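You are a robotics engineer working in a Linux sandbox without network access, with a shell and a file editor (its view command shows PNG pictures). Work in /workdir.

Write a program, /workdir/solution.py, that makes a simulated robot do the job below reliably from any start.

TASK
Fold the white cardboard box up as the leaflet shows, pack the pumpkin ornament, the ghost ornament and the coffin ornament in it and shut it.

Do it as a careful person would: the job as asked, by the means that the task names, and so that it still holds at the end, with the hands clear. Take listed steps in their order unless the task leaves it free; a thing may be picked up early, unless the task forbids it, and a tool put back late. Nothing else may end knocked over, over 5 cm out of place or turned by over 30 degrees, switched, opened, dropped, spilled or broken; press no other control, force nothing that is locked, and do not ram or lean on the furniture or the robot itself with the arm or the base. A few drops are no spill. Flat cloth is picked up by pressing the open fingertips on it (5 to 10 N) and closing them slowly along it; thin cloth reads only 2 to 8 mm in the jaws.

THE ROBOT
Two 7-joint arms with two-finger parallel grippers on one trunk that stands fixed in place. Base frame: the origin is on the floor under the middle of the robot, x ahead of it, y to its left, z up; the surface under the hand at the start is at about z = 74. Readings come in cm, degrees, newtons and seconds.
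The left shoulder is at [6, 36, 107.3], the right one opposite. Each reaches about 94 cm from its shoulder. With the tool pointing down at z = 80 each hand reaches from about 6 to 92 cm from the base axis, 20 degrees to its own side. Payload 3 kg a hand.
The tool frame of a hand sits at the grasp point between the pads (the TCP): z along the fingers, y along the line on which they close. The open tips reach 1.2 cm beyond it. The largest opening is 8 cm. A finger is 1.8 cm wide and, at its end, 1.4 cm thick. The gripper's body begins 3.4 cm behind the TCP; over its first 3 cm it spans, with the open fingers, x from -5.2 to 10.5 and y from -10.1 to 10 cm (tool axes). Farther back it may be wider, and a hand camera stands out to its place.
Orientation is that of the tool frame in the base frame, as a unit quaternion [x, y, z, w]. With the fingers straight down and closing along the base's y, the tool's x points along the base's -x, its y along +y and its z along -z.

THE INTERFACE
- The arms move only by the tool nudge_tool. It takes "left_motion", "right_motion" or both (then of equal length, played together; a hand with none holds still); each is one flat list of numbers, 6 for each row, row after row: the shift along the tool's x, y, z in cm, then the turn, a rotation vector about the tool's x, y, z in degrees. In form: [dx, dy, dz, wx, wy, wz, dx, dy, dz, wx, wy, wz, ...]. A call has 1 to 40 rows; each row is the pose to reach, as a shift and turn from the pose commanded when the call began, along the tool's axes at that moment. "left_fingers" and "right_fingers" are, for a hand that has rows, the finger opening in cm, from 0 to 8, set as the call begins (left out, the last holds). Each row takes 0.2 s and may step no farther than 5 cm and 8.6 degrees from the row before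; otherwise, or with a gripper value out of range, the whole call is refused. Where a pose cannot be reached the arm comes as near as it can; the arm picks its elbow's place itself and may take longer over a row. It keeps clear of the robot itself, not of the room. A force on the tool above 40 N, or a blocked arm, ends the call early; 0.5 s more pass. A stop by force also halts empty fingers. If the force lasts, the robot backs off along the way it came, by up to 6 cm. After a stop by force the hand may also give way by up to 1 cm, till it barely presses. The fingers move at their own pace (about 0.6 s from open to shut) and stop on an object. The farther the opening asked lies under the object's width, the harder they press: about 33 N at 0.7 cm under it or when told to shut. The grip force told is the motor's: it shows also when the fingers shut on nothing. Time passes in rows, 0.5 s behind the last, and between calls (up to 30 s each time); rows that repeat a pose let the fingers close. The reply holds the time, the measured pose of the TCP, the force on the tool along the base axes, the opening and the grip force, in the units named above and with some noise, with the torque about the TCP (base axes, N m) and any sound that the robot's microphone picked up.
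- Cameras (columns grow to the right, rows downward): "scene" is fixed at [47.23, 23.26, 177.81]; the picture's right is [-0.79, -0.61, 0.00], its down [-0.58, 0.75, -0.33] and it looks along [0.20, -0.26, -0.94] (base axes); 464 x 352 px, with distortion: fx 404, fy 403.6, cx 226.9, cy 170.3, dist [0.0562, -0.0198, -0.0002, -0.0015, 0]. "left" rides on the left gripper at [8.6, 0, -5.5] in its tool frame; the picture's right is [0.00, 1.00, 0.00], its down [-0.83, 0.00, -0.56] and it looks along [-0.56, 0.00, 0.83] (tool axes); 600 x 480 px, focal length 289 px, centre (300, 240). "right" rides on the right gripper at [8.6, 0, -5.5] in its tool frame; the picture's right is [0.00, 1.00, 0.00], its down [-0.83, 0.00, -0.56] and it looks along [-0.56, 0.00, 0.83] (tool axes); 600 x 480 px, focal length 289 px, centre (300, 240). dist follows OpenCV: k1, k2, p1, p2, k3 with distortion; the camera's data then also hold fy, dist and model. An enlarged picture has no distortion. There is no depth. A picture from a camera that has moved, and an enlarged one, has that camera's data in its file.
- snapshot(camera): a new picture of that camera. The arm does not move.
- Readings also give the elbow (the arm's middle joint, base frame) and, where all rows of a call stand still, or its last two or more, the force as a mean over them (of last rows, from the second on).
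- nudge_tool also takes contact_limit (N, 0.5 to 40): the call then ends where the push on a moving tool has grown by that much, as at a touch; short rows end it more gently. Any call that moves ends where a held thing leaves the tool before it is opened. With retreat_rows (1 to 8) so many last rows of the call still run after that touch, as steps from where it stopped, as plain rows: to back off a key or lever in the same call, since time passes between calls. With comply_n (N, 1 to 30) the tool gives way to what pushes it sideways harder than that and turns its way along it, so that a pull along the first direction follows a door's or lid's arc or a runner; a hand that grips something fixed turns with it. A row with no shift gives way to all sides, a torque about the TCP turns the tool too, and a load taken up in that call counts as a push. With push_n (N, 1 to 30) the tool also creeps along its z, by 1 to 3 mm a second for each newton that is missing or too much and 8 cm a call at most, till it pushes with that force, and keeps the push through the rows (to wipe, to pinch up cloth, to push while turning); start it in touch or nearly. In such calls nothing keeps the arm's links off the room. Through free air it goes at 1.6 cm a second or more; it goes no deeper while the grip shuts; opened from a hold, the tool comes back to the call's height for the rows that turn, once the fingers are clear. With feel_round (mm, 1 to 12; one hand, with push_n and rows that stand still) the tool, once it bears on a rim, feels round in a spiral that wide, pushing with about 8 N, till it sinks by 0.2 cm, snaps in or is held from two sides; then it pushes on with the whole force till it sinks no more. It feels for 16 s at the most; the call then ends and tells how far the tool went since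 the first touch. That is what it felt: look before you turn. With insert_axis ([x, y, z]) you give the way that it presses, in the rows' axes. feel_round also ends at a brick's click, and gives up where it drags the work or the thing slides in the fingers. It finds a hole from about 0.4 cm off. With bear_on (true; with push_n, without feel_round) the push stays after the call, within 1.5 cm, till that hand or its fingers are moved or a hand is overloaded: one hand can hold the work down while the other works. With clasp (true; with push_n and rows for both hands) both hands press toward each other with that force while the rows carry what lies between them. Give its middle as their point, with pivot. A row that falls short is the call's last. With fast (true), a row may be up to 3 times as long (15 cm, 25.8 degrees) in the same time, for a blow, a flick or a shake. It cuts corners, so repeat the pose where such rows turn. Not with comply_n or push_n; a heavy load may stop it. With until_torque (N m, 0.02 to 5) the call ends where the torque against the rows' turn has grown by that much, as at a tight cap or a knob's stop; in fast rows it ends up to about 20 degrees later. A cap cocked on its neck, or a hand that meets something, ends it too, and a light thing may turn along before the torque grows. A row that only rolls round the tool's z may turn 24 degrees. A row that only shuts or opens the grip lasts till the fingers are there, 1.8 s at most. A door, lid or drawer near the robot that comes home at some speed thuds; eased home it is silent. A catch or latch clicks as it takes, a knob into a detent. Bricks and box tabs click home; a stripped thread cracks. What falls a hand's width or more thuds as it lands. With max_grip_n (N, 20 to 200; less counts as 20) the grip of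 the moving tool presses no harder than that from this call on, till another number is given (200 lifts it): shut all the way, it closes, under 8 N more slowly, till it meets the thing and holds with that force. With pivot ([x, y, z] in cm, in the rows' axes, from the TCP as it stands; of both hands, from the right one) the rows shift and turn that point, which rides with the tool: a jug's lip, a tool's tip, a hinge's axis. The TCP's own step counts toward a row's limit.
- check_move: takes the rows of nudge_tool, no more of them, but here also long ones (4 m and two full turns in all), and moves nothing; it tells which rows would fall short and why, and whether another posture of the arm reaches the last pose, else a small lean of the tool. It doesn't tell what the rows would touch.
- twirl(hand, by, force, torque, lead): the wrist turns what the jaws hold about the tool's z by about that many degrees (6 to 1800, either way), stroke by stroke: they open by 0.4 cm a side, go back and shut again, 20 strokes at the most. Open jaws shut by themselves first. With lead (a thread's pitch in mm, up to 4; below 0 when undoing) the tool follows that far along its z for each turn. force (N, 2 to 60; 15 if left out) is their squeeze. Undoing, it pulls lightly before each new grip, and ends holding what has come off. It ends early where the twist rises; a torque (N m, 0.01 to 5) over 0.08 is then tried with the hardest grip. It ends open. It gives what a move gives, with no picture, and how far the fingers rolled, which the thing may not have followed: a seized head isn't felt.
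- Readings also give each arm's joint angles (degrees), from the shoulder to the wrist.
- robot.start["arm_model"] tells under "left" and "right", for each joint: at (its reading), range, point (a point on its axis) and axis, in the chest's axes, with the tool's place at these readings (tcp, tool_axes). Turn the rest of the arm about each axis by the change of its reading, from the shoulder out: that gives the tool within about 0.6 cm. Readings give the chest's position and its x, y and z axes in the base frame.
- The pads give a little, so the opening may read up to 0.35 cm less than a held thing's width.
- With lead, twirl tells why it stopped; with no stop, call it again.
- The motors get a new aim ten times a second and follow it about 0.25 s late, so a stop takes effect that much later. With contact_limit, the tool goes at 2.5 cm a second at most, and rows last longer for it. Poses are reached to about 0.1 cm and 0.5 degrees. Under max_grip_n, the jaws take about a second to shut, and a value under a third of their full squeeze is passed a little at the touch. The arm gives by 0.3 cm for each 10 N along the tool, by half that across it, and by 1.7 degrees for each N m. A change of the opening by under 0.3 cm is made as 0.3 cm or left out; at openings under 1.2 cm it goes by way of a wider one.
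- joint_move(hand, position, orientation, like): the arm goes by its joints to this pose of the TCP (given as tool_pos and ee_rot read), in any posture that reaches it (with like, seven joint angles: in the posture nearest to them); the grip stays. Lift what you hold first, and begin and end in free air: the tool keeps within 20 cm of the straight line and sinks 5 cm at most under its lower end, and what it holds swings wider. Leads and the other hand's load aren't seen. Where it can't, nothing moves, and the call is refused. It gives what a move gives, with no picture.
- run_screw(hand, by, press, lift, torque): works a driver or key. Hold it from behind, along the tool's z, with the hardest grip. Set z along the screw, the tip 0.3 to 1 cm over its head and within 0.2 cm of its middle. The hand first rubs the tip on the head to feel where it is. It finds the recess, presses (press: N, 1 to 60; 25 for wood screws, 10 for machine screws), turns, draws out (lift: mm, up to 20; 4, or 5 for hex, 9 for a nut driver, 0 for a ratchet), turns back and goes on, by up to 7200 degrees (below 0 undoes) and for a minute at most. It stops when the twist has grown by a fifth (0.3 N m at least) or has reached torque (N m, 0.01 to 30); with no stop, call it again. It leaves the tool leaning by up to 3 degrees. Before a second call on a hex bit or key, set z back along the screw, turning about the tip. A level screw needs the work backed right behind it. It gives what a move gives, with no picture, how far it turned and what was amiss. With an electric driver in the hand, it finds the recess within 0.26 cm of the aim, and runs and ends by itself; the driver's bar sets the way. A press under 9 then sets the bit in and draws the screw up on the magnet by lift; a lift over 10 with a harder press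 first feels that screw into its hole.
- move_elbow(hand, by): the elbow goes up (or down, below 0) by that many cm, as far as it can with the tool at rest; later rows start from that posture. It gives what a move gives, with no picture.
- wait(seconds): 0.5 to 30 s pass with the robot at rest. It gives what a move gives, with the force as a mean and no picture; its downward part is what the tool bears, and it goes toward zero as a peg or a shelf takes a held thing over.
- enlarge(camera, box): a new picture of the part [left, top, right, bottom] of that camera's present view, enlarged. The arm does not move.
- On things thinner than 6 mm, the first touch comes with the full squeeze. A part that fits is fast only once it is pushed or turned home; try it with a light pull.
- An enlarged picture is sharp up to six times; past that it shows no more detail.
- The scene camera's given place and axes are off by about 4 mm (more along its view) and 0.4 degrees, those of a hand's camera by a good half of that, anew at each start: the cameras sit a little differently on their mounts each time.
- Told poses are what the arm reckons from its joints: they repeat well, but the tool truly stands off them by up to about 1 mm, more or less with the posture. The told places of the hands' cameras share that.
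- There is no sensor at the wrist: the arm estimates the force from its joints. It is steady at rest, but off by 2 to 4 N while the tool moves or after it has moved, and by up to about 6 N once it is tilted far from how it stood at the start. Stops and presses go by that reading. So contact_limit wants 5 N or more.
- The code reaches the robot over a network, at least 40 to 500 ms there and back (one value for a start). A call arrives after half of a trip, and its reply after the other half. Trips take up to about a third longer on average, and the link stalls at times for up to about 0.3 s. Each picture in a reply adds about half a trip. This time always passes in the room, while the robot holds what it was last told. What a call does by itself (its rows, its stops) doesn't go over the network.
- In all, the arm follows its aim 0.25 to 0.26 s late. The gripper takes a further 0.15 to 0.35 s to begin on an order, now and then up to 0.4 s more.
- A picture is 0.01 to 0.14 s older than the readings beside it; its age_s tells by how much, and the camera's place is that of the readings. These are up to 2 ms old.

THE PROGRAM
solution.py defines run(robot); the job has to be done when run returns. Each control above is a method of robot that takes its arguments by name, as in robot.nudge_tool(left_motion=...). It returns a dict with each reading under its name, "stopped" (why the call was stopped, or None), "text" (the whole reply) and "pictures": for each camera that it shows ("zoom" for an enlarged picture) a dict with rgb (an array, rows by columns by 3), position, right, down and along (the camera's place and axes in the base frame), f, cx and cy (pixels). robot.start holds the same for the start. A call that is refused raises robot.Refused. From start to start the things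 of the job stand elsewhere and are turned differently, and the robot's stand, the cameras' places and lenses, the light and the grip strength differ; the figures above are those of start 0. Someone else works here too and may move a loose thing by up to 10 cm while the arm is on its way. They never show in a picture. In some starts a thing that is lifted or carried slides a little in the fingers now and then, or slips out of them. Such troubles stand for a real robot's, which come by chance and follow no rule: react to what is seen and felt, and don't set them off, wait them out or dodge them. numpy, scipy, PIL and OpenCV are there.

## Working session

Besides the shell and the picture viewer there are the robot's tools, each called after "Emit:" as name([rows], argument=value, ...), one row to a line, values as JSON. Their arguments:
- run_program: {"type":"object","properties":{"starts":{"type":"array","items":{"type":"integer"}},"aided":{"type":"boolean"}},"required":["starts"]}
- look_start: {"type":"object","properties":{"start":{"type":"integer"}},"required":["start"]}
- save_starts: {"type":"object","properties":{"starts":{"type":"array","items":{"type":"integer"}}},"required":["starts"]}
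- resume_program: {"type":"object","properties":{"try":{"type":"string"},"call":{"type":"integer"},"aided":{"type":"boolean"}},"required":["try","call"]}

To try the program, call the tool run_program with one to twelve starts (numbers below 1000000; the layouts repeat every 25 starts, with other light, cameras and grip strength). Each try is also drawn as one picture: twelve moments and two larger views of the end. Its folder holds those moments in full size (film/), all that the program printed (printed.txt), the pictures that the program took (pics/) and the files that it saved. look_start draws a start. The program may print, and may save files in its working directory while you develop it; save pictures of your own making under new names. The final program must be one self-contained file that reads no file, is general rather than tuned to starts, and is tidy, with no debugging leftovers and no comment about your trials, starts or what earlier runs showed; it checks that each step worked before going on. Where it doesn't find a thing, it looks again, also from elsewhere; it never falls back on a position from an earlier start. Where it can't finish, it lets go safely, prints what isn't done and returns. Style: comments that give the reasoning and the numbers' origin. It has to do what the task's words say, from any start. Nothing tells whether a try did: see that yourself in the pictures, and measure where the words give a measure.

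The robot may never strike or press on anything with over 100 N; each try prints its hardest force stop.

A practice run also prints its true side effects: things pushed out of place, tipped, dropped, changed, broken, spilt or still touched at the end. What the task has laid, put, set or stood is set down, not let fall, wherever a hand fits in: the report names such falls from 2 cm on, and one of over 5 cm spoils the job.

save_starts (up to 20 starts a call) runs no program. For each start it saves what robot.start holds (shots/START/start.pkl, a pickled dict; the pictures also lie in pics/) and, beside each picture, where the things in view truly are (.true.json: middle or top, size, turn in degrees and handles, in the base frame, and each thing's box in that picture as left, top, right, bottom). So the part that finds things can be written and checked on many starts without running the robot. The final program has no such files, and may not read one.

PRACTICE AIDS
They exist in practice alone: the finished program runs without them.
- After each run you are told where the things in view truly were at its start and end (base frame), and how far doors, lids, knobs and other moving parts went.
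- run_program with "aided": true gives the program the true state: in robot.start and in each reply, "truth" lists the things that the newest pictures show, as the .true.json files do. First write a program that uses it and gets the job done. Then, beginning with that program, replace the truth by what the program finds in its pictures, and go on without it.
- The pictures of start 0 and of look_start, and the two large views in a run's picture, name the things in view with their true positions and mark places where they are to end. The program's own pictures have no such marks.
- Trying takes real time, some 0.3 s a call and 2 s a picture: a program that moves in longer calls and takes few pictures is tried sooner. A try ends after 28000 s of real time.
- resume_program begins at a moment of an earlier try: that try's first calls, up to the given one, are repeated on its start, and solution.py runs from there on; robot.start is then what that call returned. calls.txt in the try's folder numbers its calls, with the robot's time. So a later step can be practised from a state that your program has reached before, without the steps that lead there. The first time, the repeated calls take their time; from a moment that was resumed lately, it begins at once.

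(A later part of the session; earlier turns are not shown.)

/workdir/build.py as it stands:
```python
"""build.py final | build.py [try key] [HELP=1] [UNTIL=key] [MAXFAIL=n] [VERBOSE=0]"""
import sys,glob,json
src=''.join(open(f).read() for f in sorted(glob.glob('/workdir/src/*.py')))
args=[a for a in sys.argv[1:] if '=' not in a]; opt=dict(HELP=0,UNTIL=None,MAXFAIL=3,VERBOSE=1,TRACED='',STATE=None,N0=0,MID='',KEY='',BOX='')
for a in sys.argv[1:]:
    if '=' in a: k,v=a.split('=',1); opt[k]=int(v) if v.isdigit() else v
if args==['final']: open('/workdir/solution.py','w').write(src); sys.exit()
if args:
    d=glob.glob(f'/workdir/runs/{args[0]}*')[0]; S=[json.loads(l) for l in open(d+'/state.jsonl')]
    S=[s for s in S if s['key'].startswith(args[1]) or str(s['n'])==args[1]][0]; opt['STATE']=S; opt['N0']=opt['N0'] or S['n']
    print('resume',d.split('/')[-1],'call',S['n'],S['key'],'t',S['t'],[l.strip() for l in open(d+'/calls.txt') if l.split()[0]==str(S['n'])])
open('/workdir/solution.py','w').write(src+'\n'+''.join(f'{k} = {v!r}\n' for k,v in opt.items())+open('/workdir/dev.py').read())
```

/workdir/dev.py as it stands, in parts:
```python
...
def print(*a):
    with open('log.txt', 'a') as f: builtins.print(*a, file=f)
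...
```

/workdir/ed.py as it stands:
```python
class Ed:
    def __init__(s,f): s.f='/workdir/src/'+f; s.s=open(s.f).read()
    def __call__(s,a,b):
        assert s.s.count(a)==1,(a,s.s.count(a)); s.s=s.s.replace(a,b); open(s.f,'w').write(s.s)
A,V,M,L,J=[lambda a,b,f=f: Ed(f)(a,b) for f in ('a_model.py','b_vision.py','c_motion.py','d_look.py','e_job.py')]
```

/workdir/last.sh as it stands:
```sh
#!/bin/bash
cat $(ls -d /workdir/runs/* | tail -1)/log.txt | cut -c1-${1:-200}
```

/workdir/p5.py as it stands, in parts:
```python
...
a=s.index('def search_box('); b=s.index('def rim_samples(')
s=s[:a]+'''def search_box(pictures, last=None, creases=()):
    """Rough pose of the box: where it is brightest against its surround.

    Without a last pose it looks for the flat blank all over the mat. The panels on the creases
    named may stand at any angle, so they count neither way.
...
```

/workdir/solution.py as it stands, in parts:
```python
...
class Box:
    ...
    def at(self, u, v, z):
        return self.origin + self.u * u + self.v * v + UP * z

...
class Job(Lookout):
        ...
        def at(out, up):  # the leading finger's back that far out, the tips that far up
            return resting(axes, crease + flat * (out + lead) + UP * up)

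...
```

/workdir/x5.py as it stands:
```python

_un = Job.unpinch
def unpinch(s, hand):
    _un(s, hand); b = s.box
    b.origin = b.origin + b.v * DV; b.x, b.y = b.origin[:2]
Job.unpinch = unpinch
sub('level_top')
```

```bash
cd /workdir; ./last.sh; sed -i 's/^DV = 0.3/DV = -0.3/' solution.py
```

```text
== [541] shut[] t1024
  [546] look l s0.90 (59.1,18.2,180) e[ 0.02 -0.13 -0.25] WT=88/84 IW=91/95 lid=-1/-1
  [555] tilt_box 13.0/12 off[-0.   0.3] FW=90 WT=83 IW=97 flap=61 FS=89 FBE=89 NS=89 NFE=90 NBE=91 nw=95
  [558] tilt_box 0/0 fw=96
    [569] WT=82 l w5.04 g0 z6.95 F-3,1
  [571] press lag[ 0.16 -0.01  0.58] F16 off[-0.   0.4]
    [578] WT=86 IW=93 BW=90 lid=34 FBE=90 r w0.0 g32 z6.85 F-3,8
    [579] lid=35 r w0.0 g32 z6.74 F-4,11
    [581] lid=36 r w0.0 g32 z6.49 F-5,15
    [582] lid=39 r w0.0 g32 z6.47 F-6,17
  [583] press lag[ 0.26 -0.24  0.82] F18 off[-0.   0.5]
  [584] swing_lid_over off[-0.   0.5]
    [585] FBE=91 l w5.04 g0 z15.66 F-3,-1
    [586] lid=29 flap=80 l w2.62 g0 z14.32 F-0,0
    [587] off[-0.   0.8] lid=27 flap=90 FBE=90 l w2.66 g0 z12.05 F4,11
    [588] BW=88 lid=45 flap=89 l w2.66 g0 z8.55 F5,8
    [589] lid=37 l w2.66 g0 z10.34 F4,8
    [590] off[0.1 1.1] BW=87 lid=46 flap=90 l w2.66 g0 z8.61 F7,10
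    [591] BW=88 lid=37 flap=90 l w2.66 g0 z10.38 F5,10
    [592] off[0.1 1.4] BW=86 lid=46 l w2.66 g0 z8.71 F8,13
    [593] BW=87 lid=37 flap=91 l w2.66 g0 z10.51 F7,13
    [594] off[0.2 1.8] BW=85 lid=46 l w2.66 g0 z8.80 F10,15
    [595] BW=86 lid=37 flap=92 l w2.66 g0 z10.53 F8,14
Trying to shut the lid: the flap does not pass the front wall
   at tuck_flap < shut off[0.2 2.1] {'l': array([59.39, 23.26, 84.53]), 'r': array([59.14,  8.96, 79.99])}
  [637] look l s0.51 (59.3,18.4,179) e[-0.03 -1.94  0.09] BW=87/46 lid=92/23 flap=14/62 17s
Trying to shut the lid: the box is not where it should be
   at measure < measure < measure < find_box off[0.  3.4] flap=62 {'l': array([ 37.96,  41.36, 100.04]), 'r': array([ 37.99, -41.43, 100.01])}
dev stop
end [637] t1205 box(59,20,179) FW=89 BW=46 lid=23 flap=62 fw=96 nw=95
```

Emit:
resume_program(try="070_start233", call=541, aided=true)

```text
start 233: the program ran to its end; ended at 1199 s after 84 calls; force stops 0; side effects: none; picture: runs/076_start233/film.png
truly, at the start (base frame, cm): white cardboard box middle [66.5, 21.2, 74.1], turned 166.0 degrees; pumpkin ornament middle [57.8, -22.3, 75.8], turned -79.0 degrees; white cardboard box inside top [66.5, 21.0, 74.3], turned 166.0 degrees; ghost ornament middle [66.2, -20.7, 75.8], turned -79.0 degrees; coffin ornament middle [74.9, -19.1, 75.8], turned -79.0 degrees; ornament board middle [66.2, -20.7, 74.4], turned -79.0 degrees; pumpkin lid middle [78.6, -36.5, 77.7], turned -90.0 degrees; white cardboard box right side middle [56.7, 23.6, 74.1], turned to -0.0 degrees (shut 90.0, open 0.0); white cardboard box front wall middle [69.0, 31.5, 74.1], turned to -0.0 degrees (shut 90.0, open 0.0); white cardboard box right front ear middle [59.2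, 34.0, 74.1], turned to -0.0 degrees (shut 90.0, open 0.0); white cardboard box lid flap middle [59.4, -8.3, 74.1], turned to 0.0 degrees (shut 90.0, open 0.0); white cardboard box wall top middle [69.6, 34.2, 74.1], turned to -0.0 degrees (shut 90.0, open 0.0); white cardboard box inner wall middle [70.3, 36.9, 74.1], turned to 0.0 degrees (shut 90.0, open 0.0); plywood bat middle [85.8, -36.5, 77.6], turned -90.0 degrees; white cardboard box back wall middle [64.0, 10.9, 74.1], turned to -0.0 degrees (shut 90.0, open 0.0); white cardboard box right back ear middle [54.2, 13.3, 74.1], turned to 0.0 degrees (shut 90.0, open 0.0)
truly, at the end (base frame, cm): white cardboard box middle [59.0, 17.9, 74.1], turned 180.0 degrees; pumpkin ornament middle [62.1, 15.9, 75.2], turned -88.0 degrees; white cardboard box inside top [59.0, 17.7, 74.3], turned 180.0 degrees; ghost ornament middle [55.7, 15.5, 75.2], turned -92.0 degrees; coffin ornament middle [57.4, 20.8, 75.2], turned 1.0 degrees; white cardboard box wall top middle [59.1, 25.7, 79.1], turned to 90.2 degrees (shut 90.0, open 0.0); white cardboard box front wall middle [59.1, 26.1, 76.6], turned to 89.5 degrees (shut 90.0, open 0.0); white cardboard box inner wall middle [59.1, 25.4, 76.6], turned to 90.3 degrees (shut 90.0, open 0.0); white cardboard box right side middle [51.4, 17.9, 76.6], turned to 89.5 degrees (shut 90.0, open 0.0); white cardboard box right lid wing middle [51.9, 17.5, 76.9], turned to 93.3 degrees (shut 90.0, open 0.0); white cardboard box lid middle [59.0, 17.2, 78.8], turned to 94.4 degrees (shut 90.0, open 0.0); folded orange t-shirt middle [70.6, 54.5, 77.1], turned -89.0 degrees; white cardboard box right back ear middle [54.1, 10.1, 76.6], turned to 89.4 degrees (shut 90.0, open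 0.0); ornament board middle [66.2, -20.7, 74.4], turned -79.0 degrees; white cardboard box left lid wing middle [66.1, 17.4, 76.9], turned to 93.5 degrees (shut 90.0, open 0.0); folded orange t-shirt middle [71.6, 54.9, 75.0], turned -91.0 degrees
truly, parts that move: white cardboard box right side turns from 90 (shut) to 0 (open) degrees: -0 at the start, -0 to 89.5 on the way, 89.5 at the end; white cardboard box front wall turns from 90 (shut) to 0 (open) degrees: -0 at the start, -0 to 90.1 on the way, 89.5 at the end; white cardboard box right front ear turns from 90 (shut) to 0 (open) degrees: -0 at the start, -0 to 89.6 on the way, 89.6 at the end; white cardboard box lid flap turns from 90 (shut) to 0 (open) degrees: 0 at the start, 0 to 93.3 on the way, 83.8 at the end; white cardboard box wall top turns from 90 (shut) to 0 (open) degrees: -0 at the start, -0 to 90.2 on the way, 90.2 at the end; white cardboard box inner wall turns from 90 (shut) to 0 (open) degrees: 0 at the start, 0 to 97.1 on the way, 90.3 at the end; white cardboard box back wall turns from 90 (shut) to 0 (open) degrees: -0 at the start, -0 to 90.5 on the way, 87.6 at the end; white cardboard box right back ear turns from 90 (shut) to 0 (open) degrees: 0 at the start, 0 to 90.9 on the way, 89.4 at the end
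```

```bash
cd /workdir; ./last.sh
```

```text
== [541] shut[] t1024
  [546] look l s0.91 (59.1,18.2,180) e[ 0.02 -0.11 -0.19] WT=88/84 IW=91/95 lid=-1/-1
  [555] tilt_box 13.0/12 off[-0.   0.3] FW=90 WT=83 IW=97 flap=61 FS=89 FBE=89 NS=89 NFE=90 NBE=91 nw=95
  [558] tilt_box 0/0 fw=96
    [569] off[-0.  -0.2] WT=82 l w5.04 g0 z6.90 F-3,0
  [572] press lag[0.18 0.17 0.53] F17 off[-0.  -0.2]
    [579] BW=86 lid=65 r w0.0 g33 z6.94 F-1,9
    [580] BW=85 lid=67 r w0.0 g32 z6.93 F-2,13
    [581] BW=84 lid=68 NBE=89 r w0.0 g32 z6.90 F-0,17
  [582] press lag[ 0.21 -0.03  0.89] F18 off[-0.  -0.2]
  [583] swing_lid_over off[-0.  -0.2]
    [585]  l w2.66 g0 z14.33 F-2,-0
    [586] lid=70 flap=89 l w2.66 g1 z11.70 F1,1
    [587] off[-0.  -0.4] BW=86 lid=79 fw=94 nw=94 l w2.87 g10 z8.87 F-2,18
    [588] WT=83 IW=96 l w2.66 g0 z10.02 F-2,-0
    [589] lid=83 flap=93 l w2.66 g1 z8.26 F1,1
    [590] flap=92 l w5.46 g0 z7.75 F-2,-1
  [590] tuck_flap 
    [591] off[-0.  -0.2] BW=87 lid=92 flap=88 l w5.46 g0 z6.11 F-1,2
    [592] lid=94 flap=86 l w5.46 g0 z5.28 F-2,2
  [592] press_lid_home off[-0.  -0.2]
  [601] look r s0.86 (58.9,17.9,179) e[-0.16  0.05 -0.65] WT=88/83 IW=91/96 BW=86/88 lid=94/94 flap=38/86
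    [605] off[ 0.2 -0. ] l w6.96 g0 z15.98 F-1,1
    [609] WT=86 IW=94 flap=84 l w6.96 g0 z6.45 F-2,17
    [610] WT=89 IW=92 l w6.96 g0 z6.41 F-1,26
    [611] WT=90 IW=90 l w6.96 g0 z6.40 F-2,30
  [611] press lag[ 0.37 -0.1   1.48] F30 off[ 0.2 -0. ]
  [612] level_top 
  [617] look r s0.96 (58.9,17.9,180) e[-0.11  0.02 -0.45] BW=87/88 lid=94/94 flap=62/84 5s
The box is folded, packed and shut.
end [625] t1198 box(59,18,-180) FW=90 BW=88 lid=94 flap=84 fw=94 nw=93
```

```bash
cd /workdir
python3 - <<'EOF'
from ed import *
J("box.at(0, 8, 5.25)), 20, touching=True)","box.at(0, 7.7, 5.45)), 20, touching=True)")
EOF
python3 build.py 070_start233 shut MAXFAIL=0 TRACED=tuck_flap,press_lid_home; echo "DV = 0.3" >> solution.py; cat x5.py >> solution.py
```

```text
resume 070_start233 call 541 shut[] t 1024.2 ['541 1024.3 s snapshot']
```

Emit:
resume_program(try="070_start233", call=541, aided=true)

```text
start 233: the program ran to its end; ended at 1146 s after 60 calls; force stops 0; side effects: none; picture: runs/077_start233/film.png
truly, at the start (base frame, cm): white cardboard box middle [66.5, 21.2, 74.1], turned 166.0 degrees; pumpkin ornament middle [57.8, -22.3, 75.8], turned -79.0 degrees; white cardboard box inside top [66.5, 21.0, 74.3], turned 166.0 degrees; ghost ornament middle [66.2, -20.7, 75.8], turned -79.0 degrees; coffin ornament middle [74.9, -19.1, 75.8], turned -79.0 degrees; ornament board middle [66.2, -20.7, 74.4], turned -79.0 degrees; pumpkin lid middle [78.6, -36.5, 77.7], turned -90.0 degrees; white cardboard box right side middle [56.7, 23.6, 74.1], turned to -0.0 degrees (shut 90.0, open 0.0); white cardboard box front wall middle [69.0, 31.5, 74.1], turned to -0.0 degrees (shut 90.0, open 0.0); white cardboard box right front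 ear middle [59.2, 34.0, 74.1], turned to -0.0 degrees (shut 90.0, open 0.0); white cardboard box lid flap middle [59.4, -8.3, 74.1], turned to 0.0 degrees (shut 90.0, open 0.0); white cardboard box wall top middle [69.6, 34.2, 74.1], turned to -0.0 degrees (shut 90.0, open 0.0); white cardboard box inner wall middle [70.3, 36.9, 74.1], turned to 0.0 degrees (shut 90.0, open 0.0); plywood bat middle [85.8, -36.5, 77.6], turned -90.0 degrees; white cardboard box back wall middle [64.0, 10.9, 74.1], turned to -0.0 degrees (shut 90.0, open 0.0); white cardboard box right back ear middle [54.2, 13.3, 74.1], turned to 0.0 degrees (shut 90.0, open 0.0)
truly, at the end (base frame, cm): white cardboard box middle [59.1, 18.6, 74.1], turned -180.0 degrees; pumpkin ornament middle [62.2, 16.5, 75.2], turned -88.0 degrees; white cardboard box inside top [59.1, 18.4, 74.3], turned -180.0 degrees; ghost ornament middle [55.7, 16.1, 75.2], turned -92.0 degrees; coffin ornament middle [57.4, 21.4, 75.2], turned 2.0 degrees; white cardboard box lid flap middle [59.1, 11.8, 93.8], turned to 54.8 degrees (shut 90.0, open 0.0); white cardboard box lid middle [59.1, 8.6, 85.4], turned to 51.0 degrees (shut 90.0, open 0.0); white cardboard box left lid wing middle [66.1, 10.5, 85.4], turned to 95.3 degrees (shut 90.0, open 0.0); white cardboard box right lid wing middle [52.1, 10.5, 85.4], turned to 95.1 degrees (shut 90.0, open 0.0); white cardboard box wall top middle [59.1, 26.4, 79.1], turned to 88.6 degrees (shut 90.0, open 0.0); white cardboard box back wall middle [59.1, 8.8, 76.0], turned to 49.4 degrees (shut 90.0, open 0.0); white cardboard box left back ear middle [64.0, 10.7, 76.6], turned to 88.6 degrees (shut 90.0, open 0.0); white cardboard box right back ear middle [54.2,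 10.7, 76.6], turned to 88.7 degrees (shut 90.0, open 0.0); white cardboard box front wall middle [59.1, 26.7, 76.6], turned to 89.4 degrees (shut 90.0, open 0.0); white cardboard box inner wall middle [59.1, 26.0, 76.6], turned to 90.6 degrees (shut 90.0, open 0.0); white cardboard box left front ear middle [63.8, 26.4, 76.6], turned to 89.6 degrees (shut 90.0, open 0.0)
truly, parts that move: white cardboard box right side turns from 90 (shut) to 0 (open) degrees: -0 at the start, -0 to 89.1 on the way, 89.1 at the end; white cardboard box front wall turns from 90 (shut) to 0 (open) degrees: -0 at the start, -0 to 90 on the way, 89.4 at the end; white cardboard box right front ear turns from 90 (shut) to 0 (open) degrees: -0 at the start, -0 to 89.8 on the way, 89.6 at the end; white cardboard box lid flap turns from 90 (shut) to 0 (open) degrees: 0 at the start, 0 to 117.7 on the way, 54.8 at the end; white cardboard box wall top turns from 90 (shut) to 0 (open) degrees: -0 at the start, -0 to 88.6 on the way, 88.6 at the end; white cardboard box inner wall turns from 90 (shut) to 0 (open) degrees: 0 at the start, 0 to 97.1 on the way, 90.6 at the end; white cardboard box back wall turns from 90 (shut) to 0 (open) degrees: -0 at the start, -0 to 90.6 on the way, 49.4 at the end; white cardboard box right back ear turns from 90 (shut) to 0 (open) degrees: 0 at the start, 0 to 90.9 on the way, 88.7 at the end
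```

```bash
cd /workdir; ./last.sh | tail -n +5; sed -i 's/^DV = 0.3/DV = -0.4/' solution.py
```

```text
    [569] WT=82 l w5.04 g0 z6.89 F-3,1
  [571] press lag[ 0.28 -0.04  0.49] F14 off[-0.   0.4]
    [578] off[-0.   0.6] WT=89 IW=91 BW=91 lid=36 FBE=90 r w0.0 g32 z7.03 F-5,8
    [579] lid=40 r w0.0 g32 z6.94 F-3,11
    [580] lid=41 r w0.0 g32 z6.72 F-2,12
    [581] lid=43 r w0.0 g32 z6.61 F-2,13
    [582] lid=56 r w0.0 g33 z6.42 F-0,14
    [583] lid=60 r w0.0 g32 z6.37 F1,15
  [584] press lag[ 0.17 -0.05  0.9 ] F18 off[-0.1  0.6]
  [585] swing_lid_over off[-0.1  0.6]
    [586] lid=61 l w5.04 g0 z15.65 F-2,-1
    [587]  l w2.66 g0 z14.35 F-0,0
    [588] BW=85 lid=72 flap=114 FBE=89 l w2.69 g3 z11.82 F7,4
    [589] BW=87 lid=81 flap=118 NBE=89 l w2.66 g1 z8.28 F1,2
    [590] BW=88 lid=78 flap=74 l w5.46 g0 z7.73 F-2,1
  [590] tuck_flap off[-0.   0.6]
    [591] lid=88 flap=37 l w5.53 g3 z6.46 F-2,13
  [592] press_lid_home off[-0.   0.6]
  [601] look r s0.67 (58.9,18.6,180) e[-0.17 -0.04 -0.18] BW=82/49 lid=93/51 flap=63/55 8s
Trying to shut the lid: the lid did not stay shut
   at check_shut < shut off[0.2 0. ] BW=49 lid=51 flap=55 FFE=90 {'l': array([59.2 , 34.91, 94.48]), 'r': array([59.17,  5.76, 94.5 ])}
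dev stop
end [601] t1146 box(59,19,-180) FW=89 BW=49 lid=51 flap=55 fw=95 nw=95
```

Emit:
resume_program(try="070_start233", call=541, aided=true)

```text
start 233: the program ran to its end; ended at 1150 s after 61 calls; force stops 0; side effects: none; picture: runs/078_start233/film.png
truly, at the start (base frame, cm): white cardboard box middle [66.5, 21.2, 74.1], turned 166.0 degrees; pumpkin ornament middle [57.8, -22.3, 75.8], turned -79.0 degrees; white cardboard box inside top [66.5, 21.0, 74.3], turned 166.0 degrees; ghost ornament middle [66.2, -20.7, 75.8], turned -79.0 degrees; coffin ornament middle [74.9, -19.1, 75.8], turned -79.0 degrees; ornament board middle [66.2, -20.7, 74.4], turned -79.0 degrees; pumpkin lid middle [78.6, -36.5, 77.7], turned -90.0 degrees; white cardboard box right side middle [56.7, 23.6, 74.1], turned to -0.0 degrees (shut 90.0, open 0.0); white cardboard box front wall middle [69.0, 31.5, 74.1], turned to -0.0 degrees (shut 90.0, open 0.0); white cardboard box right front ear middle [59.2, 34.0, 74.1], turned to -0.0 degrees (shut 90.0, open 0.0); white cardboard box lid flap middle [59.4, -8.3, 74.1], turned to 0.0 degrees (shut 90.0, open 0.0); white cardboard box wall top middle [69.6, 34.2, 74.1], turned to -0.0 degrees (shut 90.0, open 0.0); white cardboard box inner wall middle [70.3, 36.9, 74.1], turned to 0.0 degrees (shut 90.0, open 0.0); plywood bat middle [85.8, -36.5, 77.6], turned -90.0 degrees; white cardboard box back wall middle [64.0, 10.9, 74.1], turned to -0.0 degrees (shut 90.0, open 0.0); white cardboard box right back ear middle [54.2, 13.3, 74.1], turned to 0.0 degrees (shut 90.0, open 0.0)
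truly, at the end (base frame, cm): white cardboard box middle [59.1, 18.3, 74.1], turned -180.0 degrees; pumpkin ornament middle [62.2, 16.4, 75.2], turned -88.0 degrees; white cardboard box inside top [59.1, 18.2, 74.3], turned -180.0 degrees; ghost ornament middle [55.8, 15.9, 75.2], turned -92.0 degrees; coffin ornament middle [57.4, 21.2, 75.2], turned 2.0 degrees; white cardboard box lid flap middle [59.1, 10.2, 94.7], turned to -3.5 degrees (shut 90.0, open 0.0); white cardboard box lid middle [59.1, 8.4, 85.3], turned to 54.3 degrees (shut 90.0, open 0.0); white cardboard box left lid wing middle [66.2, 10.3, 85.2], turned to 94.3 degrees (shut 90.0, open 0.0); white cardboard box right lid wing middle [52.1, 10.3, 85.2], turned to 94.1 degrees (shut 90.0, open 0.0); white cardboard box wall top middle [59.1, 26.2, 79.1], turned to 82.3 degrees (shut 90.0, open 0.0); white cardboard box back wall middle [59.1, 8.5, 76.0], turned to 47.2 degrees (shut 90.0, open 0.0); white cardboard box left back ear middle [64.1, 10.5, 76.6], turned to 88.5 degrees (shut 90.0, open 0.0); white cardboard box right back ear middle [54.2, 10.4, 76.6], turned to 88.6 degrees (shut 90.0, open 0.0); white cardboard box front wall middle [59.1, 26.5, 76.6], turned to 89.5 degrees (shut 90.0, open 0.0); white cardboard box inner wall middle [59.1, 25.8, 76.7], turned to 96.8 degrees (shut 90.0, open 0.0); white cardboard box left front ear middle [63.8, 26.2, 76.6], turned to 89.6 degrees (shut 90.0, open 0.0)
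truly, parts that move: white cardboard box right side turns from 90 (shut) to 0 (open) degrees: -0 at the start, -0 to 89.2 on the way, 89.2 at the end; white cardboard box front wall turns from 90 (shut) to 0 (open) degrees: -0 at the start, -0 to 90.5 on the way, 89.5 at the end; white cardboard box right front ear turns from 90 (shut) to 0 (open) degrees: -0 at the start, -0 to 90.1 on the way, 89.6 at the end; white cardboard box lid flap turns from 90 (shut) to 0 (open) degrees: 0 at the start, -32.4 to 62.8 on the way, -3.5 at the end; white cardboard box wall top turns from 90 (shut) to 0 (open) degrees: -0 at the start, -0 to 83.7 on the way, 82.3 at the end; white cardboard box inner wall turns from 90 (shut) to 0 (open) degrees: 0 at the start, 0 to 97.3 on the way, 96.8 at the end; white cardboard box back wall turns from 90 (shut) to 0 (open) degrees: -0 at the start, -0 to 90.5 on the way, 47.2 at the end; white cardboard box right back ear turns from 90 (shut) to 0 (open) degrees: 0 at the start, 0 to 90.9 on the way, 88.6 at the end
```

```bash
cd /workdir; ./last.sh | tail -n +5
```

```text
    [569] off[-0.  -0.3] WT=82 l w5.04 g0 z6.96 F-3,-0
    [572] FW=90 l w5.04 g0 z5.97 F1,8
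  [574] press lag[0.16 0.48 0.48] F13 off[-0.  -0.4]
    [581] BW=88 lid=63 r w0.0 g32 z7.05 F-2,10
    [582] lid=64 r w0.0 g32 z7.03 F-2,14
    [583] BW=86 lid=67 r w0.0 g32 z6.99 F-2,16
    [584] lid=69 r w0.0 g32 z6.97 F-2,17
    [585] lid=74 NBE=89 r w0.0 g32 z6.91 F-1,18
  [585] press lag[ 0.25 -0.15  0.84] F18 off[ 0.1 -0.4]
  [586] swing_lid_over off[-0.  -0.4]
    [587] FW=90 lid=78 flap=60 l w5.04 g0 z15.68 F-4,-2
    [588] lid=81 nw=95 l w2.66 g0 z14.40 F-2,1
    [590] BW=87 lid=87 flap=47 fw=95 l w2.66 g0 z8.28 F-1,2
    [591]  l w5.56 g0 z7.70 F-2,-0
  [591] tuck_flap off[-0.  -0.5]
    [592] lid=90 flap=22 l w5.56 g1 z6.32 F-4,6
    [593] lid=92 flap=-30 l w5.56 g1 z5.61 F-1,10
  [593] press_lid_home off[-0.  -0.6]
  [602] look r s0.77 (59.0,18.4,180) e[-0.12  0.09 -0.14] WT=88/82 IW=91/97 BW=86/47 lid=88/54 flap=66/-4 9s
Trying to shut the lid: the lid did not stay shut
   at check_shut < shut BW=47 lid=54 flap=-4 FFE=90 {'l': array([59.1 , 35.64, 94.54]), 'r': array([59.04,  6.46, 94.51])}
dev stop
end [602] t1150 box(59,18,-180) FW=90 BW=47 lid=54 flap=-4 fw=94 nw=94
```

```bash
cd /workdir
python3 - <<'EOF'
import cv2,glob,numpy as np
ims=[]
for r in ('078','076'):
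    fs=sorted(glob.glob(f'runs/{r}_start233/pics/*_right.png'),key=lambda f:int(f.split('/')[-1].split('_')[0]))
    print(fs[-4:])
f=sorted(glob.glob('runs/078_start233/pics/*_right.png'),key=lambda f:int(f.split('/')[-1].split('_')[0]))[-1]
g=sorted(glob.glob('runs/076_start233/pics/*_right.png'),key=lambda f:int(f.split('/')[-1].split('_')[0]))[-1]
cv2.imwrite('v/a.png',np.hstack([cv2.imread(f),cv2.imread(g)]))
EOF
sed -n 1,260p src/b_vision.py
```

```text
['runs/078_start233/pics/599_right.png', 'runs/078_start233/pics/662_right.png']
['runs/076_start233/pics/599_right.png', 'runs/076_start233/pics/661_right.png', 'runs/076_start233/pics/677_right.png']
# --------------------------------------------------------------------- vision

FINGER_ROW = 310  # a hand's own fingers fill its camera's picture from this row down
# Shares of the box's edges that a fit finds in place. Shade and the hands hide up to a third of them.
GOOD_FIT, CLEAR_FIT = 0.55, 0.8


class Picture:
    """A hand camera's picture. blockers are (centre, radius) balls around the other arm."""

    def __init__(self, camera, data, mount=np.zeros(6), blockers=()):
        self.camera, self.data, self.mount, self.blockers = camera, data, mount, blockers
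        self.rgb = np.asarray(data["rgb"], np.float32)
        # Card is far brighter than the mat in red and than the wood in blue.
        white = cv2.GaussianBlur((self.rgb[..., 0] + 2 * self.rgb[..., 2]) / 3, (0, 0), 0.7)
        self.white = white / np.percentile(white, 97)
        self.log = cv2.GaussianBlur(np.log(self.rgb + 15), (0, 0), 0.7)

    def place(self, mount=None):
        """The camera's position and axes, put right by the error of its mount."""
        mount = self.mount if mount is None else mount
        axes = np.column_stack([self.data[key] for key in ("right", "down", "along")])
        position = np.asarray(self.data["position"]) + axes @ mount[:3]
        return position, axes @ Rotation.from_rotvec(mount[3:], degrees=True).as_matrix()

    def project(self, points, mount=None):
        position, axes = self.place(mount)
        local = (np.asarray(points) - position) @ axes
        slopes = local[..., :2] / np.maximum(local[..., 2:], 0.1)
        # Pixel centres lie at half-integers in the camera's data and at integers in the array.
        return slopes * self.data["f"] + [self.data["cx"] - 0.5, self.data["cy"] - 0.5]

    def shows(self, points):
        """Which points are inside the picture and not behind a hand or an arm."""
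        pixels = self.project(points)
        seen = ((pixels > 3) & (pixels < [self.white.shape[1] - 4, FINGER_ROW])).all(axis=-1)
        eye = self.place()[0]
        rays = points - eye
        for centre, radius in self.blockers:
            share = np.clip(rays @ (centre - eye) / (rays * rays).sum(-1), 0, 1)
            seen &= np.linalg.norm(eye + rays * share[..., None] - centre, axis=-1) > radius
        return seen


class Plan:
    """A picture redrawn as seen from straight above; rows run along x and columns along y."""

    def __init__(self, picture, xs, ys, height, scale, tint=1):
        self.corner, self.scale = np.array([xs[0], ys[0]]), scale
        self.x, self.y = np.meshgrid(np.arange(*xs, 1 / scale), np.arange(*ys, 1 / scale), indexing="ij")
        points = np.dstack([self.x, self.y, np.full_like(self.x, height)])
        self.rgb = cv2.remap(picture.rgb, np.float32(picture.project(points)), None, cv2.INTER_LINEAR) / tint
        self.seen, self.eye = picture.shows(points), picture.place()[0]


def card_tint(box, pictures):
    """The colour cast of these pictures of the flat blank, which is white."""
    points = np.array([box.at(u, v, CARD) for u in range(-6, 7, 2) for v in range(-6, 27, 2)])
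    colour = np.median(np.concatenate([
        picture.rgb[tuple(np.int32(picture.project(points)[picture.shows(points)]).T[::-1])]
        for picture in pictures]), axis=0)
    return colour / colour.mean()


def shadow(box, eye, corner, scale, shape, panels=PANELS):
    """Mask of the table that those panels of the box hide from the eye."""
    mask = np.zeros(shape, np.uint8)
    for points in map(box.corners().get, panels):
        flat = points + (points - eye) * ((points[:, 2:] - TABLE) / (eye[2] - points[:, 2:]))
        cv2.fillConvexPoly(mask, np.int32((flat[:, 1::-1] - corner[::-1]) * scale * 16), 1, shift=4)
    return mask


def search_box(pictures, last=None, creases=()):
    """Rough pose of the box: where it is brightest against its surround.

    Without a last pose it looks for the flat blank all over the mat. The panels on the creases
    named may stand at any angle, so they count neither way.
    """
    scale, half = 2, 38  # px per cm, and cm from the base's middle that hold the whole blank
    plans, whites = [Plan(picture, (20, 115), (-50, 70), TABLE, scale) for picture in pictures], []
    for plan in plans:
        red, green, blue = cv2.split(plan.rgb)
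        greenness = np.where(plan.seen & (green > blue), green / (red + 10), 0)
        mat = greenness > np.percentile(greenness[plan.seen], 90)
        white = ramp(blue / np.median(blue[mat]), 1, 2)  # card is more than twice as blue as the mat
        whites.append(np.float32(np.where(plan.seen, white, 0.5)))
    x, y = plans[0].x, plans[0].y
    start, reach, swing = (last, 14, 42) if last else (Box(x.mean(), y.mean(), 0), np.inf, 180)
    matches = []
    for yaw in start.yaw + np.arange(-swing, swing + 1, 3):
        box = start.moved(start.x, start.y, yaw)
        score = np.where(np.hypot(x - start.x, y - start.y) > reach, -np.inf, 0)
        for plan, white in zip(plans, whites):
            frame = plan.eye, start.origin[:2] - half, scale, (2 * half * scale + 1,) * 2
            inside = shadow(box, *frame, apart_from(creases))
            covered = shadow(box, *frame) | shadow(box.folded(dict.fromkeys(creases, 0)), *frame)
            ring = cv2.dilate(inside, np.ones((7, 7), np.uint8)) & (1 - covered)
            score += cv2.filter2D(white, -1, np.float32(inside / inside.sum() - ring / ring.sum()))
        cell = np.unravel_index(score.argmax(), score.shape)
        matches.append((score[cell], x[cell], y[cell], yaw))
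    # Turned end for end the blank covers much the same ground, so its edges decide.
    best = max(matches)
    rival = max(match for match in matches if abs(wrapped(match[3] - best[3])) > 20)
    return best_fit(fit_box(start.moved(*match[1:]), pictures, apart_from(creases), reach=1.5)
                    for match in (best, rival))


def free_strip(pictures, box):
    """The y range in which the mat is bare, or under the blank, all across the working depth."""
    scale, free = 4, False
    for picture in pictures:
        plan = Plan(picture, (54, 76), (-50, 60), TABLE, scale, card_tint(box, [picture]))
        under = shadow(box, plan.eye, plan.corner, scale, plan.x.shape)
        red, green, blue = cv2.split(cv2.GaussianBlur(plan.rgb, (0, 0), 0.7))
        mat = plan.seen & (green > 1.2 * red) & (green > blue)  # green/red is about 1.43 on it and 0.8 on wood
        free = free | mat | (cv2.dilate(under, np.ones((7, 7), np.uint8)) > 0)
    # Crumbs and the mat's grid lines are under 1 cm across.
    free = ~ndimage.binary_opening(~free, np.ones((scale, scale)))
    labels, _ = ndimage.label(free.all(axis=0))
    ys = plan.y[0][labels == np.bincount(labels[labels > 0]).argmax()]
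    return ys[0], ys[-1]


def rim_samples():
    """Points every half cm round each panel, with the outward direction and whether the edge is cut."""
    names, points, outward = [], [], []
    for name, (*_, outline) in PANELS.items():
        for a, b in zip(outline, np.roll(outline, -1, axis=0)):
            count = int(np.linalg.norm(b - a) / 0.5)
            for share in np.linspace(0, 1, count + 1)[1:-1]:
                names.append(name)
                points.append([*(a + (b - a) * share), 0])
                outward.append(np.cross(unit([*(b - a), 0]), UP))
    points, outward = np.array(points), np.array(outward)
    joined = [within(panel[3], points + 0.05 * outward) for panel in PANELS.values()]
    # The folded wall's top, lit from above between two shaded faces, shows like a cut strip.
    top = np.array(names) == "wall top"
    points[top] += outward[top] * CARD / 2
    return np.array(names), points, outward, ~np.any(joined, axis=0) | top


RIM_NAME, RIM_POINT, RIM_OUTWARD, RIM_CUT = rim_samples()
RIM_PANEL = np.array([list(PANELS).index(name) for name in RIM_NAME])


def placed(frames, panel, points):
    """Points of the flat blank, each on the panel with that index, in the base frame."""
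    matrices, offsets = (np.array(part) for part in zip(*(frames[name] for name in PANELS)))
    return np.einsum("nij,nj->ni", matrices[panel], points) + offsets[panel]


def first_hit(frames, eye, points):
    """How far beyond each point its ray from the eye first meets card; negative if before it."""
    nearest = np.full(len(points), np.inf)
    for name, (matrix, offset) in frames.items():
        start, rays = (eye - offset) @ matrix, (points - eye) @ matrix
        for face in (0, CARD):
            share = (face - start[2]) / np.where(np.abs(rays[:, 2]) < 1e-6, 1e-6, rays[:, 2])
            hit = (share > 0) & within(PANELS[name][3], start + rays * share[:, None])
            nearest = np.where(hit, np.minimum(nearest, share), nearest)
    return (nearest - 1) * np.linalg.norm(points - eye, axis=1)


def edge_axes(picture, rim, along):
    """Pixels of points on an edge, and the directions across and along the edge there."""
    pixels = picture.project(rim)
    tangent = picture.project(along) - pixels
    tangent /= np.linalg.norm(tangent, axis=1, keepdims=True) + 1e-9
    return pixels, tangent[:, ::-1] * [1, -1], tangent


def cross_sections(pixels, normal, tangent, offsets):
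    """Spots at those offsets across each edge. Three side by side even out the pattern of the flutes."""
    return (pixels[:, None, None] + normal[:, None, None] * offsets[:, None, None]
            + tangent[:, None, None] * np.array([-1.5, 0, 1.5])[:, None])


class Edges:
    """The places in a picture at which a white face of the box should give way to something darker.

    That is so at each cut edge, whose flutes are dark, and at a crease with the table behind it.
    """

    def __init__(self, box, picture, panels=PANELS):
        frames, eye = box.frames(), picture.place()[0]
        pick = np.isin(RIM_NAME, list(panels))
        panel, local, outward = RIM_PANEL[pick], RIM_POINT[pick].copy(), RIM_OUTWARD[pick]
        rim = placed(frames, panel, local)
        facing = ((placed(frames, panel, local + UP) - rim) * (eye - rim)).sum(1)
        local[:, 2] = CARD * (facing > 0)
        rim, along, inner, outer = (placed(frames, panel, local + shift) for shift in (
            0, 0.1 * np.cross(UP, outward), -0.6 * outward, 0.55 * outward))
        pixels, normal, tangent = edge_axes(picture, rim, along)
        width = ((pixels - picture.project(inner)) * normal).sum(1)
        normal *= np.sign(width)[:, None]
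        beyond = first_hit(frames, eye, outer)
        use = (picture.shows(rim) & (np.abs(width) > 0.8)       # not seen edge-on
               & (first_hit(frames, eye, rim) > -0.3) & (first_hit(frames, eye, inner) > -0.3)
               & np.where(RIM_CUT[pick], beyond > 0.5, np.isinf(beyond)))  # no slit to a neighbour
        self.picture, self.panel, self.local = picture, panel[use], local[use]
        self.pixels, self.normal, self.tangent = pixels[use], normal[use], tangent[use]

    def drops(self, offsets):
        """The fall in whiteness per px at these offsets along each normal."""
        def profile(shift):
            spots = cross_sections(self.pixels, self.normal, self.tangent, offsets + shift)
            return ndimage.map_coordinates(self.picture.white, [spots[..., 1], spots[..., 0]],
                                           order=1, mode="nearest").mean(-1)
        return profile(-0.5) - profile(0.5)

    def find(self, reach):
        """Look for each edge within reach px; sets found (px) and weight (0 where there is none)."""
        offsets = np.arange(-reach, reach + 0.1, 0.25)
        drops = np.maximum(self.drops(offsets), 0)
        peak = (drops * (1 - 0.4 * np.abs(offsets) / reach)).argmax(axis=1)
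        near = drops ** 2 * (np.abs(offsets - offsets[peak, None]) < 1.3) + 1e-12
        self.found = self.pixels + self.normal * (near @ offsets / near.sum(1))[:, None]
        # Card against the mat falls by about 0.2 a px, grain and print by under 0.02.
        self.weight = np.clip((drops[np.arange(len(peak)), peak] - 0.02) / 0.06, 0, 1)

    def misses(self, frames, mount):
        pixels = self.picture.project(placed(frames, self.panel, self.local), mount)
        return ((self.found - pixels) * self.normal).sum(1)


def fit_box(box, pictures, panels=PANELS, calibrate=False, reach=0.9):
    """Fit the box's pose and its bent creases to those panels' edges, first sought within reach cm.

    With calibrate, the errors of the cameras' mounts are fitted too and left in the pictures.
    Gives the box and the share of its edges that were found in place, 0 if they don't fix the pose.
    """
    creases = [name for name in panels if box.angles.get(name) and not (box.locked and name in TRAY)]
    cameras = sorted({picture.camera for picture in pictures}) if calibrate else []
    # Pose, swelling of bright areas by blur (px), creases, mounts: first guess and how far it may be off.
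    guess = np.array([box.x, box.y, box.yaw, 0] + [box.angles.get(name, 0) for name in creases]
                     + [0] * 6 * len(cameras), float)
    spread = np.array([5, 5, 10, 0.3] + [5] * len(creases) + [0.25] * 6 * len(cameras))

    def unpack(values):
        mounts = dict(zip(cameras, values[4 + len(creases):].reshape(-1, 6)))
        return box.moved(*values[:3]).folded(dict(zip(creases, values[4:]))), mounts

    def misses(values):
        trial, mounts = unpack(values)
        frames = trial.frames()
        return np.concatenate([edges.misses(frames, mounts.get(edges.picture.camera))
                               for edges in views]) - values[3]

    values = guess.copy()
    for stage in (1, 0.5, 0.25, 0):
        trial, mounts = unpack(values)
        views, widest = [], 0
        for picture in pictures:
            picture.mount = mounts.get(picture.camera, picture.mount)
            views.append(Edges(trial, picture, panels))
            distance = np.linalg.norm(picture.place()[0] - box.origin)
            pixels = max(2.5, stage * reach * picture.data["f"] / distance)
            views[-1].find(pixels)
            widest = max(widest, pixels)
```

View /workdir/v/a.png

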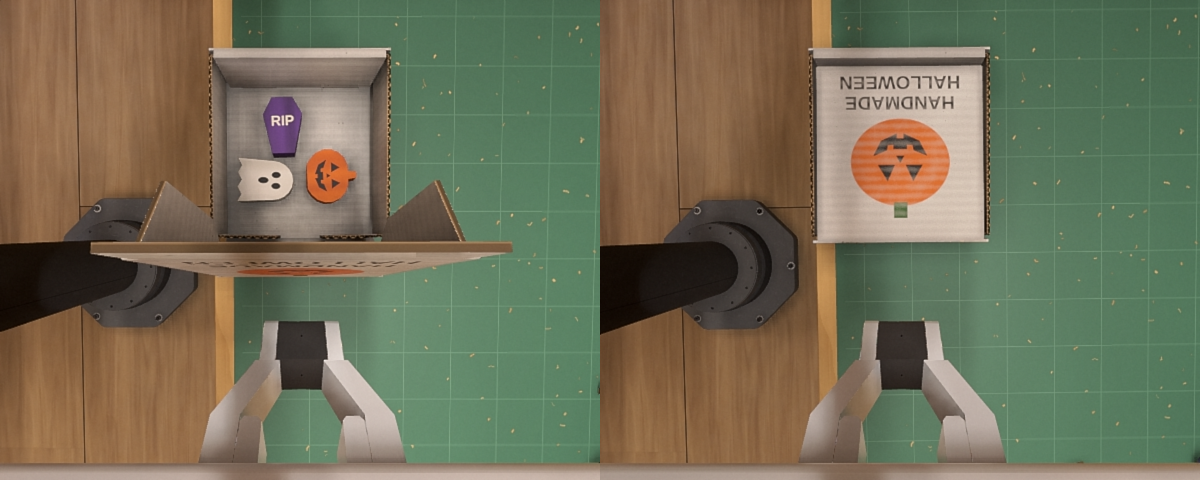

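```bash
cd /workdir; sed -n 260,420p src/b_vision.py
```

```text
            widest = max(widest, pixels)
        weight = np.concatenate([edges.weight for edges in views])
        if weight.sum() < 20:
            return box, 0.0
        for scale in (widest / 2, widest / 5):  # px; misses beyond this count less and less
            trust = np.sqrt(weight / (1 + (misses(values) / scale) ** 2) ** 2)
            result = least_squares(lambda x: np.r_[trust * misses(x), (x - guess) / spread], values,
                                   method="lm", max_nfev=8 * len(values))
            values = result.x
    trial, mounts = unpack(values)
    for picture in pictures:
        picture.mount = mounts.get(picture.camera, picture.mount)
    doubt = np.sqrt(np.diag(np.linalg.inv(result.jac.T @ result.jac)))
    share = np.mean((weight > 0.15) & (np.abs(misses(values)) < 1.5))
    return trial, share if doubt[:2].max() < 0.3 else 0.0


def best_fit(fits):
    return max(fits, key=lambda fit: fit[1])[0]


def locate(box, pictures, panels=PANELS):
    """The fit from that pose or, unless it is clearly right, the best from eight poses round it."""
    best, share = fit_box(box, pictures, panels)
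    for angle in range(0, 360, 45):
        if share > CLEAR_FIT:
            break
        other = fit_box(box.moved(box.x + 1.5 * cosd(angle), box.y + 1.5 * sind(angle), box.yaw), pictures, panels)
        if other[1] > share + 0.05:
            best, share = other
    return best, share


def edge_support(box, pictures, name):
    """How well the edges of one panel, and of those on it, show where the box has them.

    A face may be in shade or seen edge-on, so any sharp change of colour counts as an edge.
    """
    family, frames = hanging_on([name]), box.frames()
    sharp = RIM_CUT & ((RIM_NAME != "wall top") | (box.angles.get("wall top", 0) > 45))
    for child in family[1:]:
        _, point, (x, y), _ = PANELS[child]
        if box.angles.get(child, 0) > 45:
            sharp |= (RIM_NAME == child) & (np.abs((RIM_POINT[:, :2] - point) @ [y, -x]) < 0.01)
    pick = sharp & np.isin(RIM_NAME, family)
    rim, along = (placed(frames, RIM_PANEL[pick], RIM_POINT[pick] + UP * CARD / 2 + shift)
                  for shift in (0, 0.1 * np.cross(UP, RIM_OUTWARD[pick])))
    total = 0
    for picture in pictures:
        spots = cross_sections(*edge_axes(picture, rim, along), np.arange(-3, 4))
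        profile = cv2.remap(picture.log, np.float32(spots.reshape(len(rim), -1, 2)), None, cv2.INTER_LINEAR)
        change = np.abs(np.diff(profile.reshape(*spots.shape[:3], 3).mean(2), axis=1)).max(axis=(1, 2))
        seen = picture.shows(rim) & (first_hit(frames, picture.place()[0], rim) > -0.5)
        # Grain and flutes change by under 4 % a px, edges by 20. A missing edge speaks against the box.
        total += ((ramp(change, 0.04, 0.2) - 0.3) * seen).sum()
    return total


def scan_crease(box, pictures, name):
    """The box with one crease at the angle that shows best; as it is, if that shows half as well."""
    shapes = [box] + [box.folded(shape) for shape in FRONT_SHAPES.values() if name == "front wall"]
    trials = [shape.folded({name: angle}) for shape in shapes for angle in range(0, 100, 3)]  # none stays bent further
    supports = [edge_support(trial, pictures, name) for trial in trials]
    enough = max(supports) - abs(max(supports)) / 2 - 1
    return box if edge_support(box, pictures, name) > enough else trials[np.argmax(supports)]


def refit(box, pictures, creases):
    """Like locate, but those creases may stand at any angle."""
    if creases:
        rough, share = locate(box, pictures, apart_from(creases))
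        box = rough if share > GOOD_FIT else box
    for crease in creases:
        box = scan_crease(box, pictures, crease)
    return locate(box, pictures)


# Outline, marks on the face and the best grip's place along the length, from rectified close-ups.
Ornament = namedtuple("Ornament", "outline marks grip width")
ORNAMENTS = {
    "ghost": Ornament(both_halves([(2.07, -2.55), (1.85, 0.9), (1.5, 1.9), (0.6, 2.6)]),
                      [(-0.53, 1.0), (0.53, 1.0), (0, -0.25)], 0.0, 4.1),
    "coffin": Ornament(both_halves([(1.07, -2.7), (1.88, 1.0), (1.05, 2.7)]),
                       [(-0.75, 0.5), (0, 0.5), (0.7, 0.6)], 0.5, 3.8),
    "pumpkin": Ornament(both_halves([(1.15, -2.45), (2.1, -1.7), (2.55, -0.6), (2.35, 0.4), (1.6, 1.2),
                                     (0.45, 1.55), (0.3, 2.3)]),
                        [(-0.75, 0.2), (0.75, 0.2), (-0.7, -1.2), (0.7, -1.2)], -0.5, 5.1),
}
ORNAMENT_TOP = TABLE + 2.3  # 1.8 thick; halfway between lying on the mat and on the 0.9 board


def likeness(name, plan):
    """0 to 1 for each spot: how much it has that ornament's colour. Ratios don't mind the light."""
    red, green, blue = cv2.split(plan.rgb + 1)
    if name == "coffin":  # blue/green is about 1.8 and red/green 1.6
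        return np.float32(ramp(blue / green, 1.2, 1.45) * ramp(red / green, 1.1, 1.3) * plan.seen)
    if name == "pumpkin":  # green/red is about 0.5, and over 0.7 on wood
        like, light = ramp(green / red, 0.68, 0.58) * ramp(blue / green, 0.9, 0.7), red
    else:  # both ratios are about 1; blue/red is under 0.7 on wood, green/red 1.4 on the mat and 0.6 on the coffin
        like = ramp(blue / red, 0.7, 0.82) * ramp(green / red, 1.3, 1.18) * ramp(green / red, 0.72, 0.82)
        light = blue
    # Their marks and shaded sides have much the same hue, but are far darker than the face.
    brightest = ndimage.maximum_filter(light * (like > 0.5), int(1.5 * plan.scale)) + 1
    return np.float32(like * ramp(light / brightest, 0.6, 0.85) * plan.seen)


Patch = namedtuple("Patch", "middle across width mask")


def find_patch(name, plan, box, near):
    """The nearest patch of that ornament's colour and size, whichever way up it is; None if there is none."""
    like = ndimage.binary_fill_holes(likeness(name, plan) > 0.5)
    labels, count = ndimage.label(ndimage.binary_opening(like, np.ones((plan.scale // 2,) * 2)))
    patches = []
    for label in range(1, count + 1):
        mask = labels == label
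        centre, sides, angle = cv2.minAreaRect(np.float32(np.c_[plan.x[mask], plan.y[mask]]))
        middle, angle = np.r_[centre, ORNAMENT_TOP], angle + 90 * (sides[0] > sides[1])
        on_card = np.isfinite(first_hit(box.frames(), plan.eye, middle[None]))[0]
        if min(sides) > 1 and 3 < max(sides) < 8 and not (on_card and name == "ghost"):  # it is as white as card
            patches.append(Patch(middle, np.array([cosd(angle), sind(angle), 0]), min(sides), mask))
    return min(patches, key=lambda patch: np.linalg.norm(patch.middle - near), default=None)


def match_ornament(name, plan, patch=None):
    """Best (score, middle, direction of its head); given a patch, by its outline alone.

    The score is 0.65 to 0.9 where colour, outline and face agree, and under 0.4 for the colour alone.
    """
    ornament, half = ORNAMENTS[name], int(4 * plan.scale)
    like, face = (np.float32(patch.mask), 0) if patch else (likeness(name, plan), 0.5)
    best = (-np.inf,)
    for angle in range(0, 360, 4):
        head, across = np.array([cosd(angle), sind(angle)]), np.array([sind(angle), -cosd(angle)])

        def pixels(points):  # in sixteenths, column first
            return np.int32((np.array(points) @ [across, head] * plan.scale + half)[:, ::-1] * 16)

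        body, marks = np.zeros((2, 2 * half + 1, 2 * half + 1), np.uint8)
        cv2.fillPoly(body, [pixels(ornament.outline)], 1, shift=4)
        for mark in pixels(ornament.marks):
            cv2.circle(marks, tuple(map(int, mark)), int(0.2 * plan.scale * 16), 1, -1, shift=4)
        ring = cv2.dilate(body, np.ones((plan.scale + 1,) * 2, np.uint8)) - body
        body -= marks
        score = cv2.filter2D(like, -1, np.float32(body / body.sum() - face * marks / marks.sum()
                                                  - ring / ring.sum() / 2), borderType=cv2.BORDER_CONSTANT)
        # A thing that is cut off by the picture's edge would seem to have an outline there.
        score[ndimage.minimum_filter(plan.seen, 6 * plan.scale, mode="constant") == 0] = 0
        cell = np.unravel_index(score.argmax(), score.shape)
        if score[cell] > best[0]:
            best = score[cell], np.array([plan.x[cell], plan.y[cell], ORNAMENT_TOP]), np.r_[head, 0]
    return best
```

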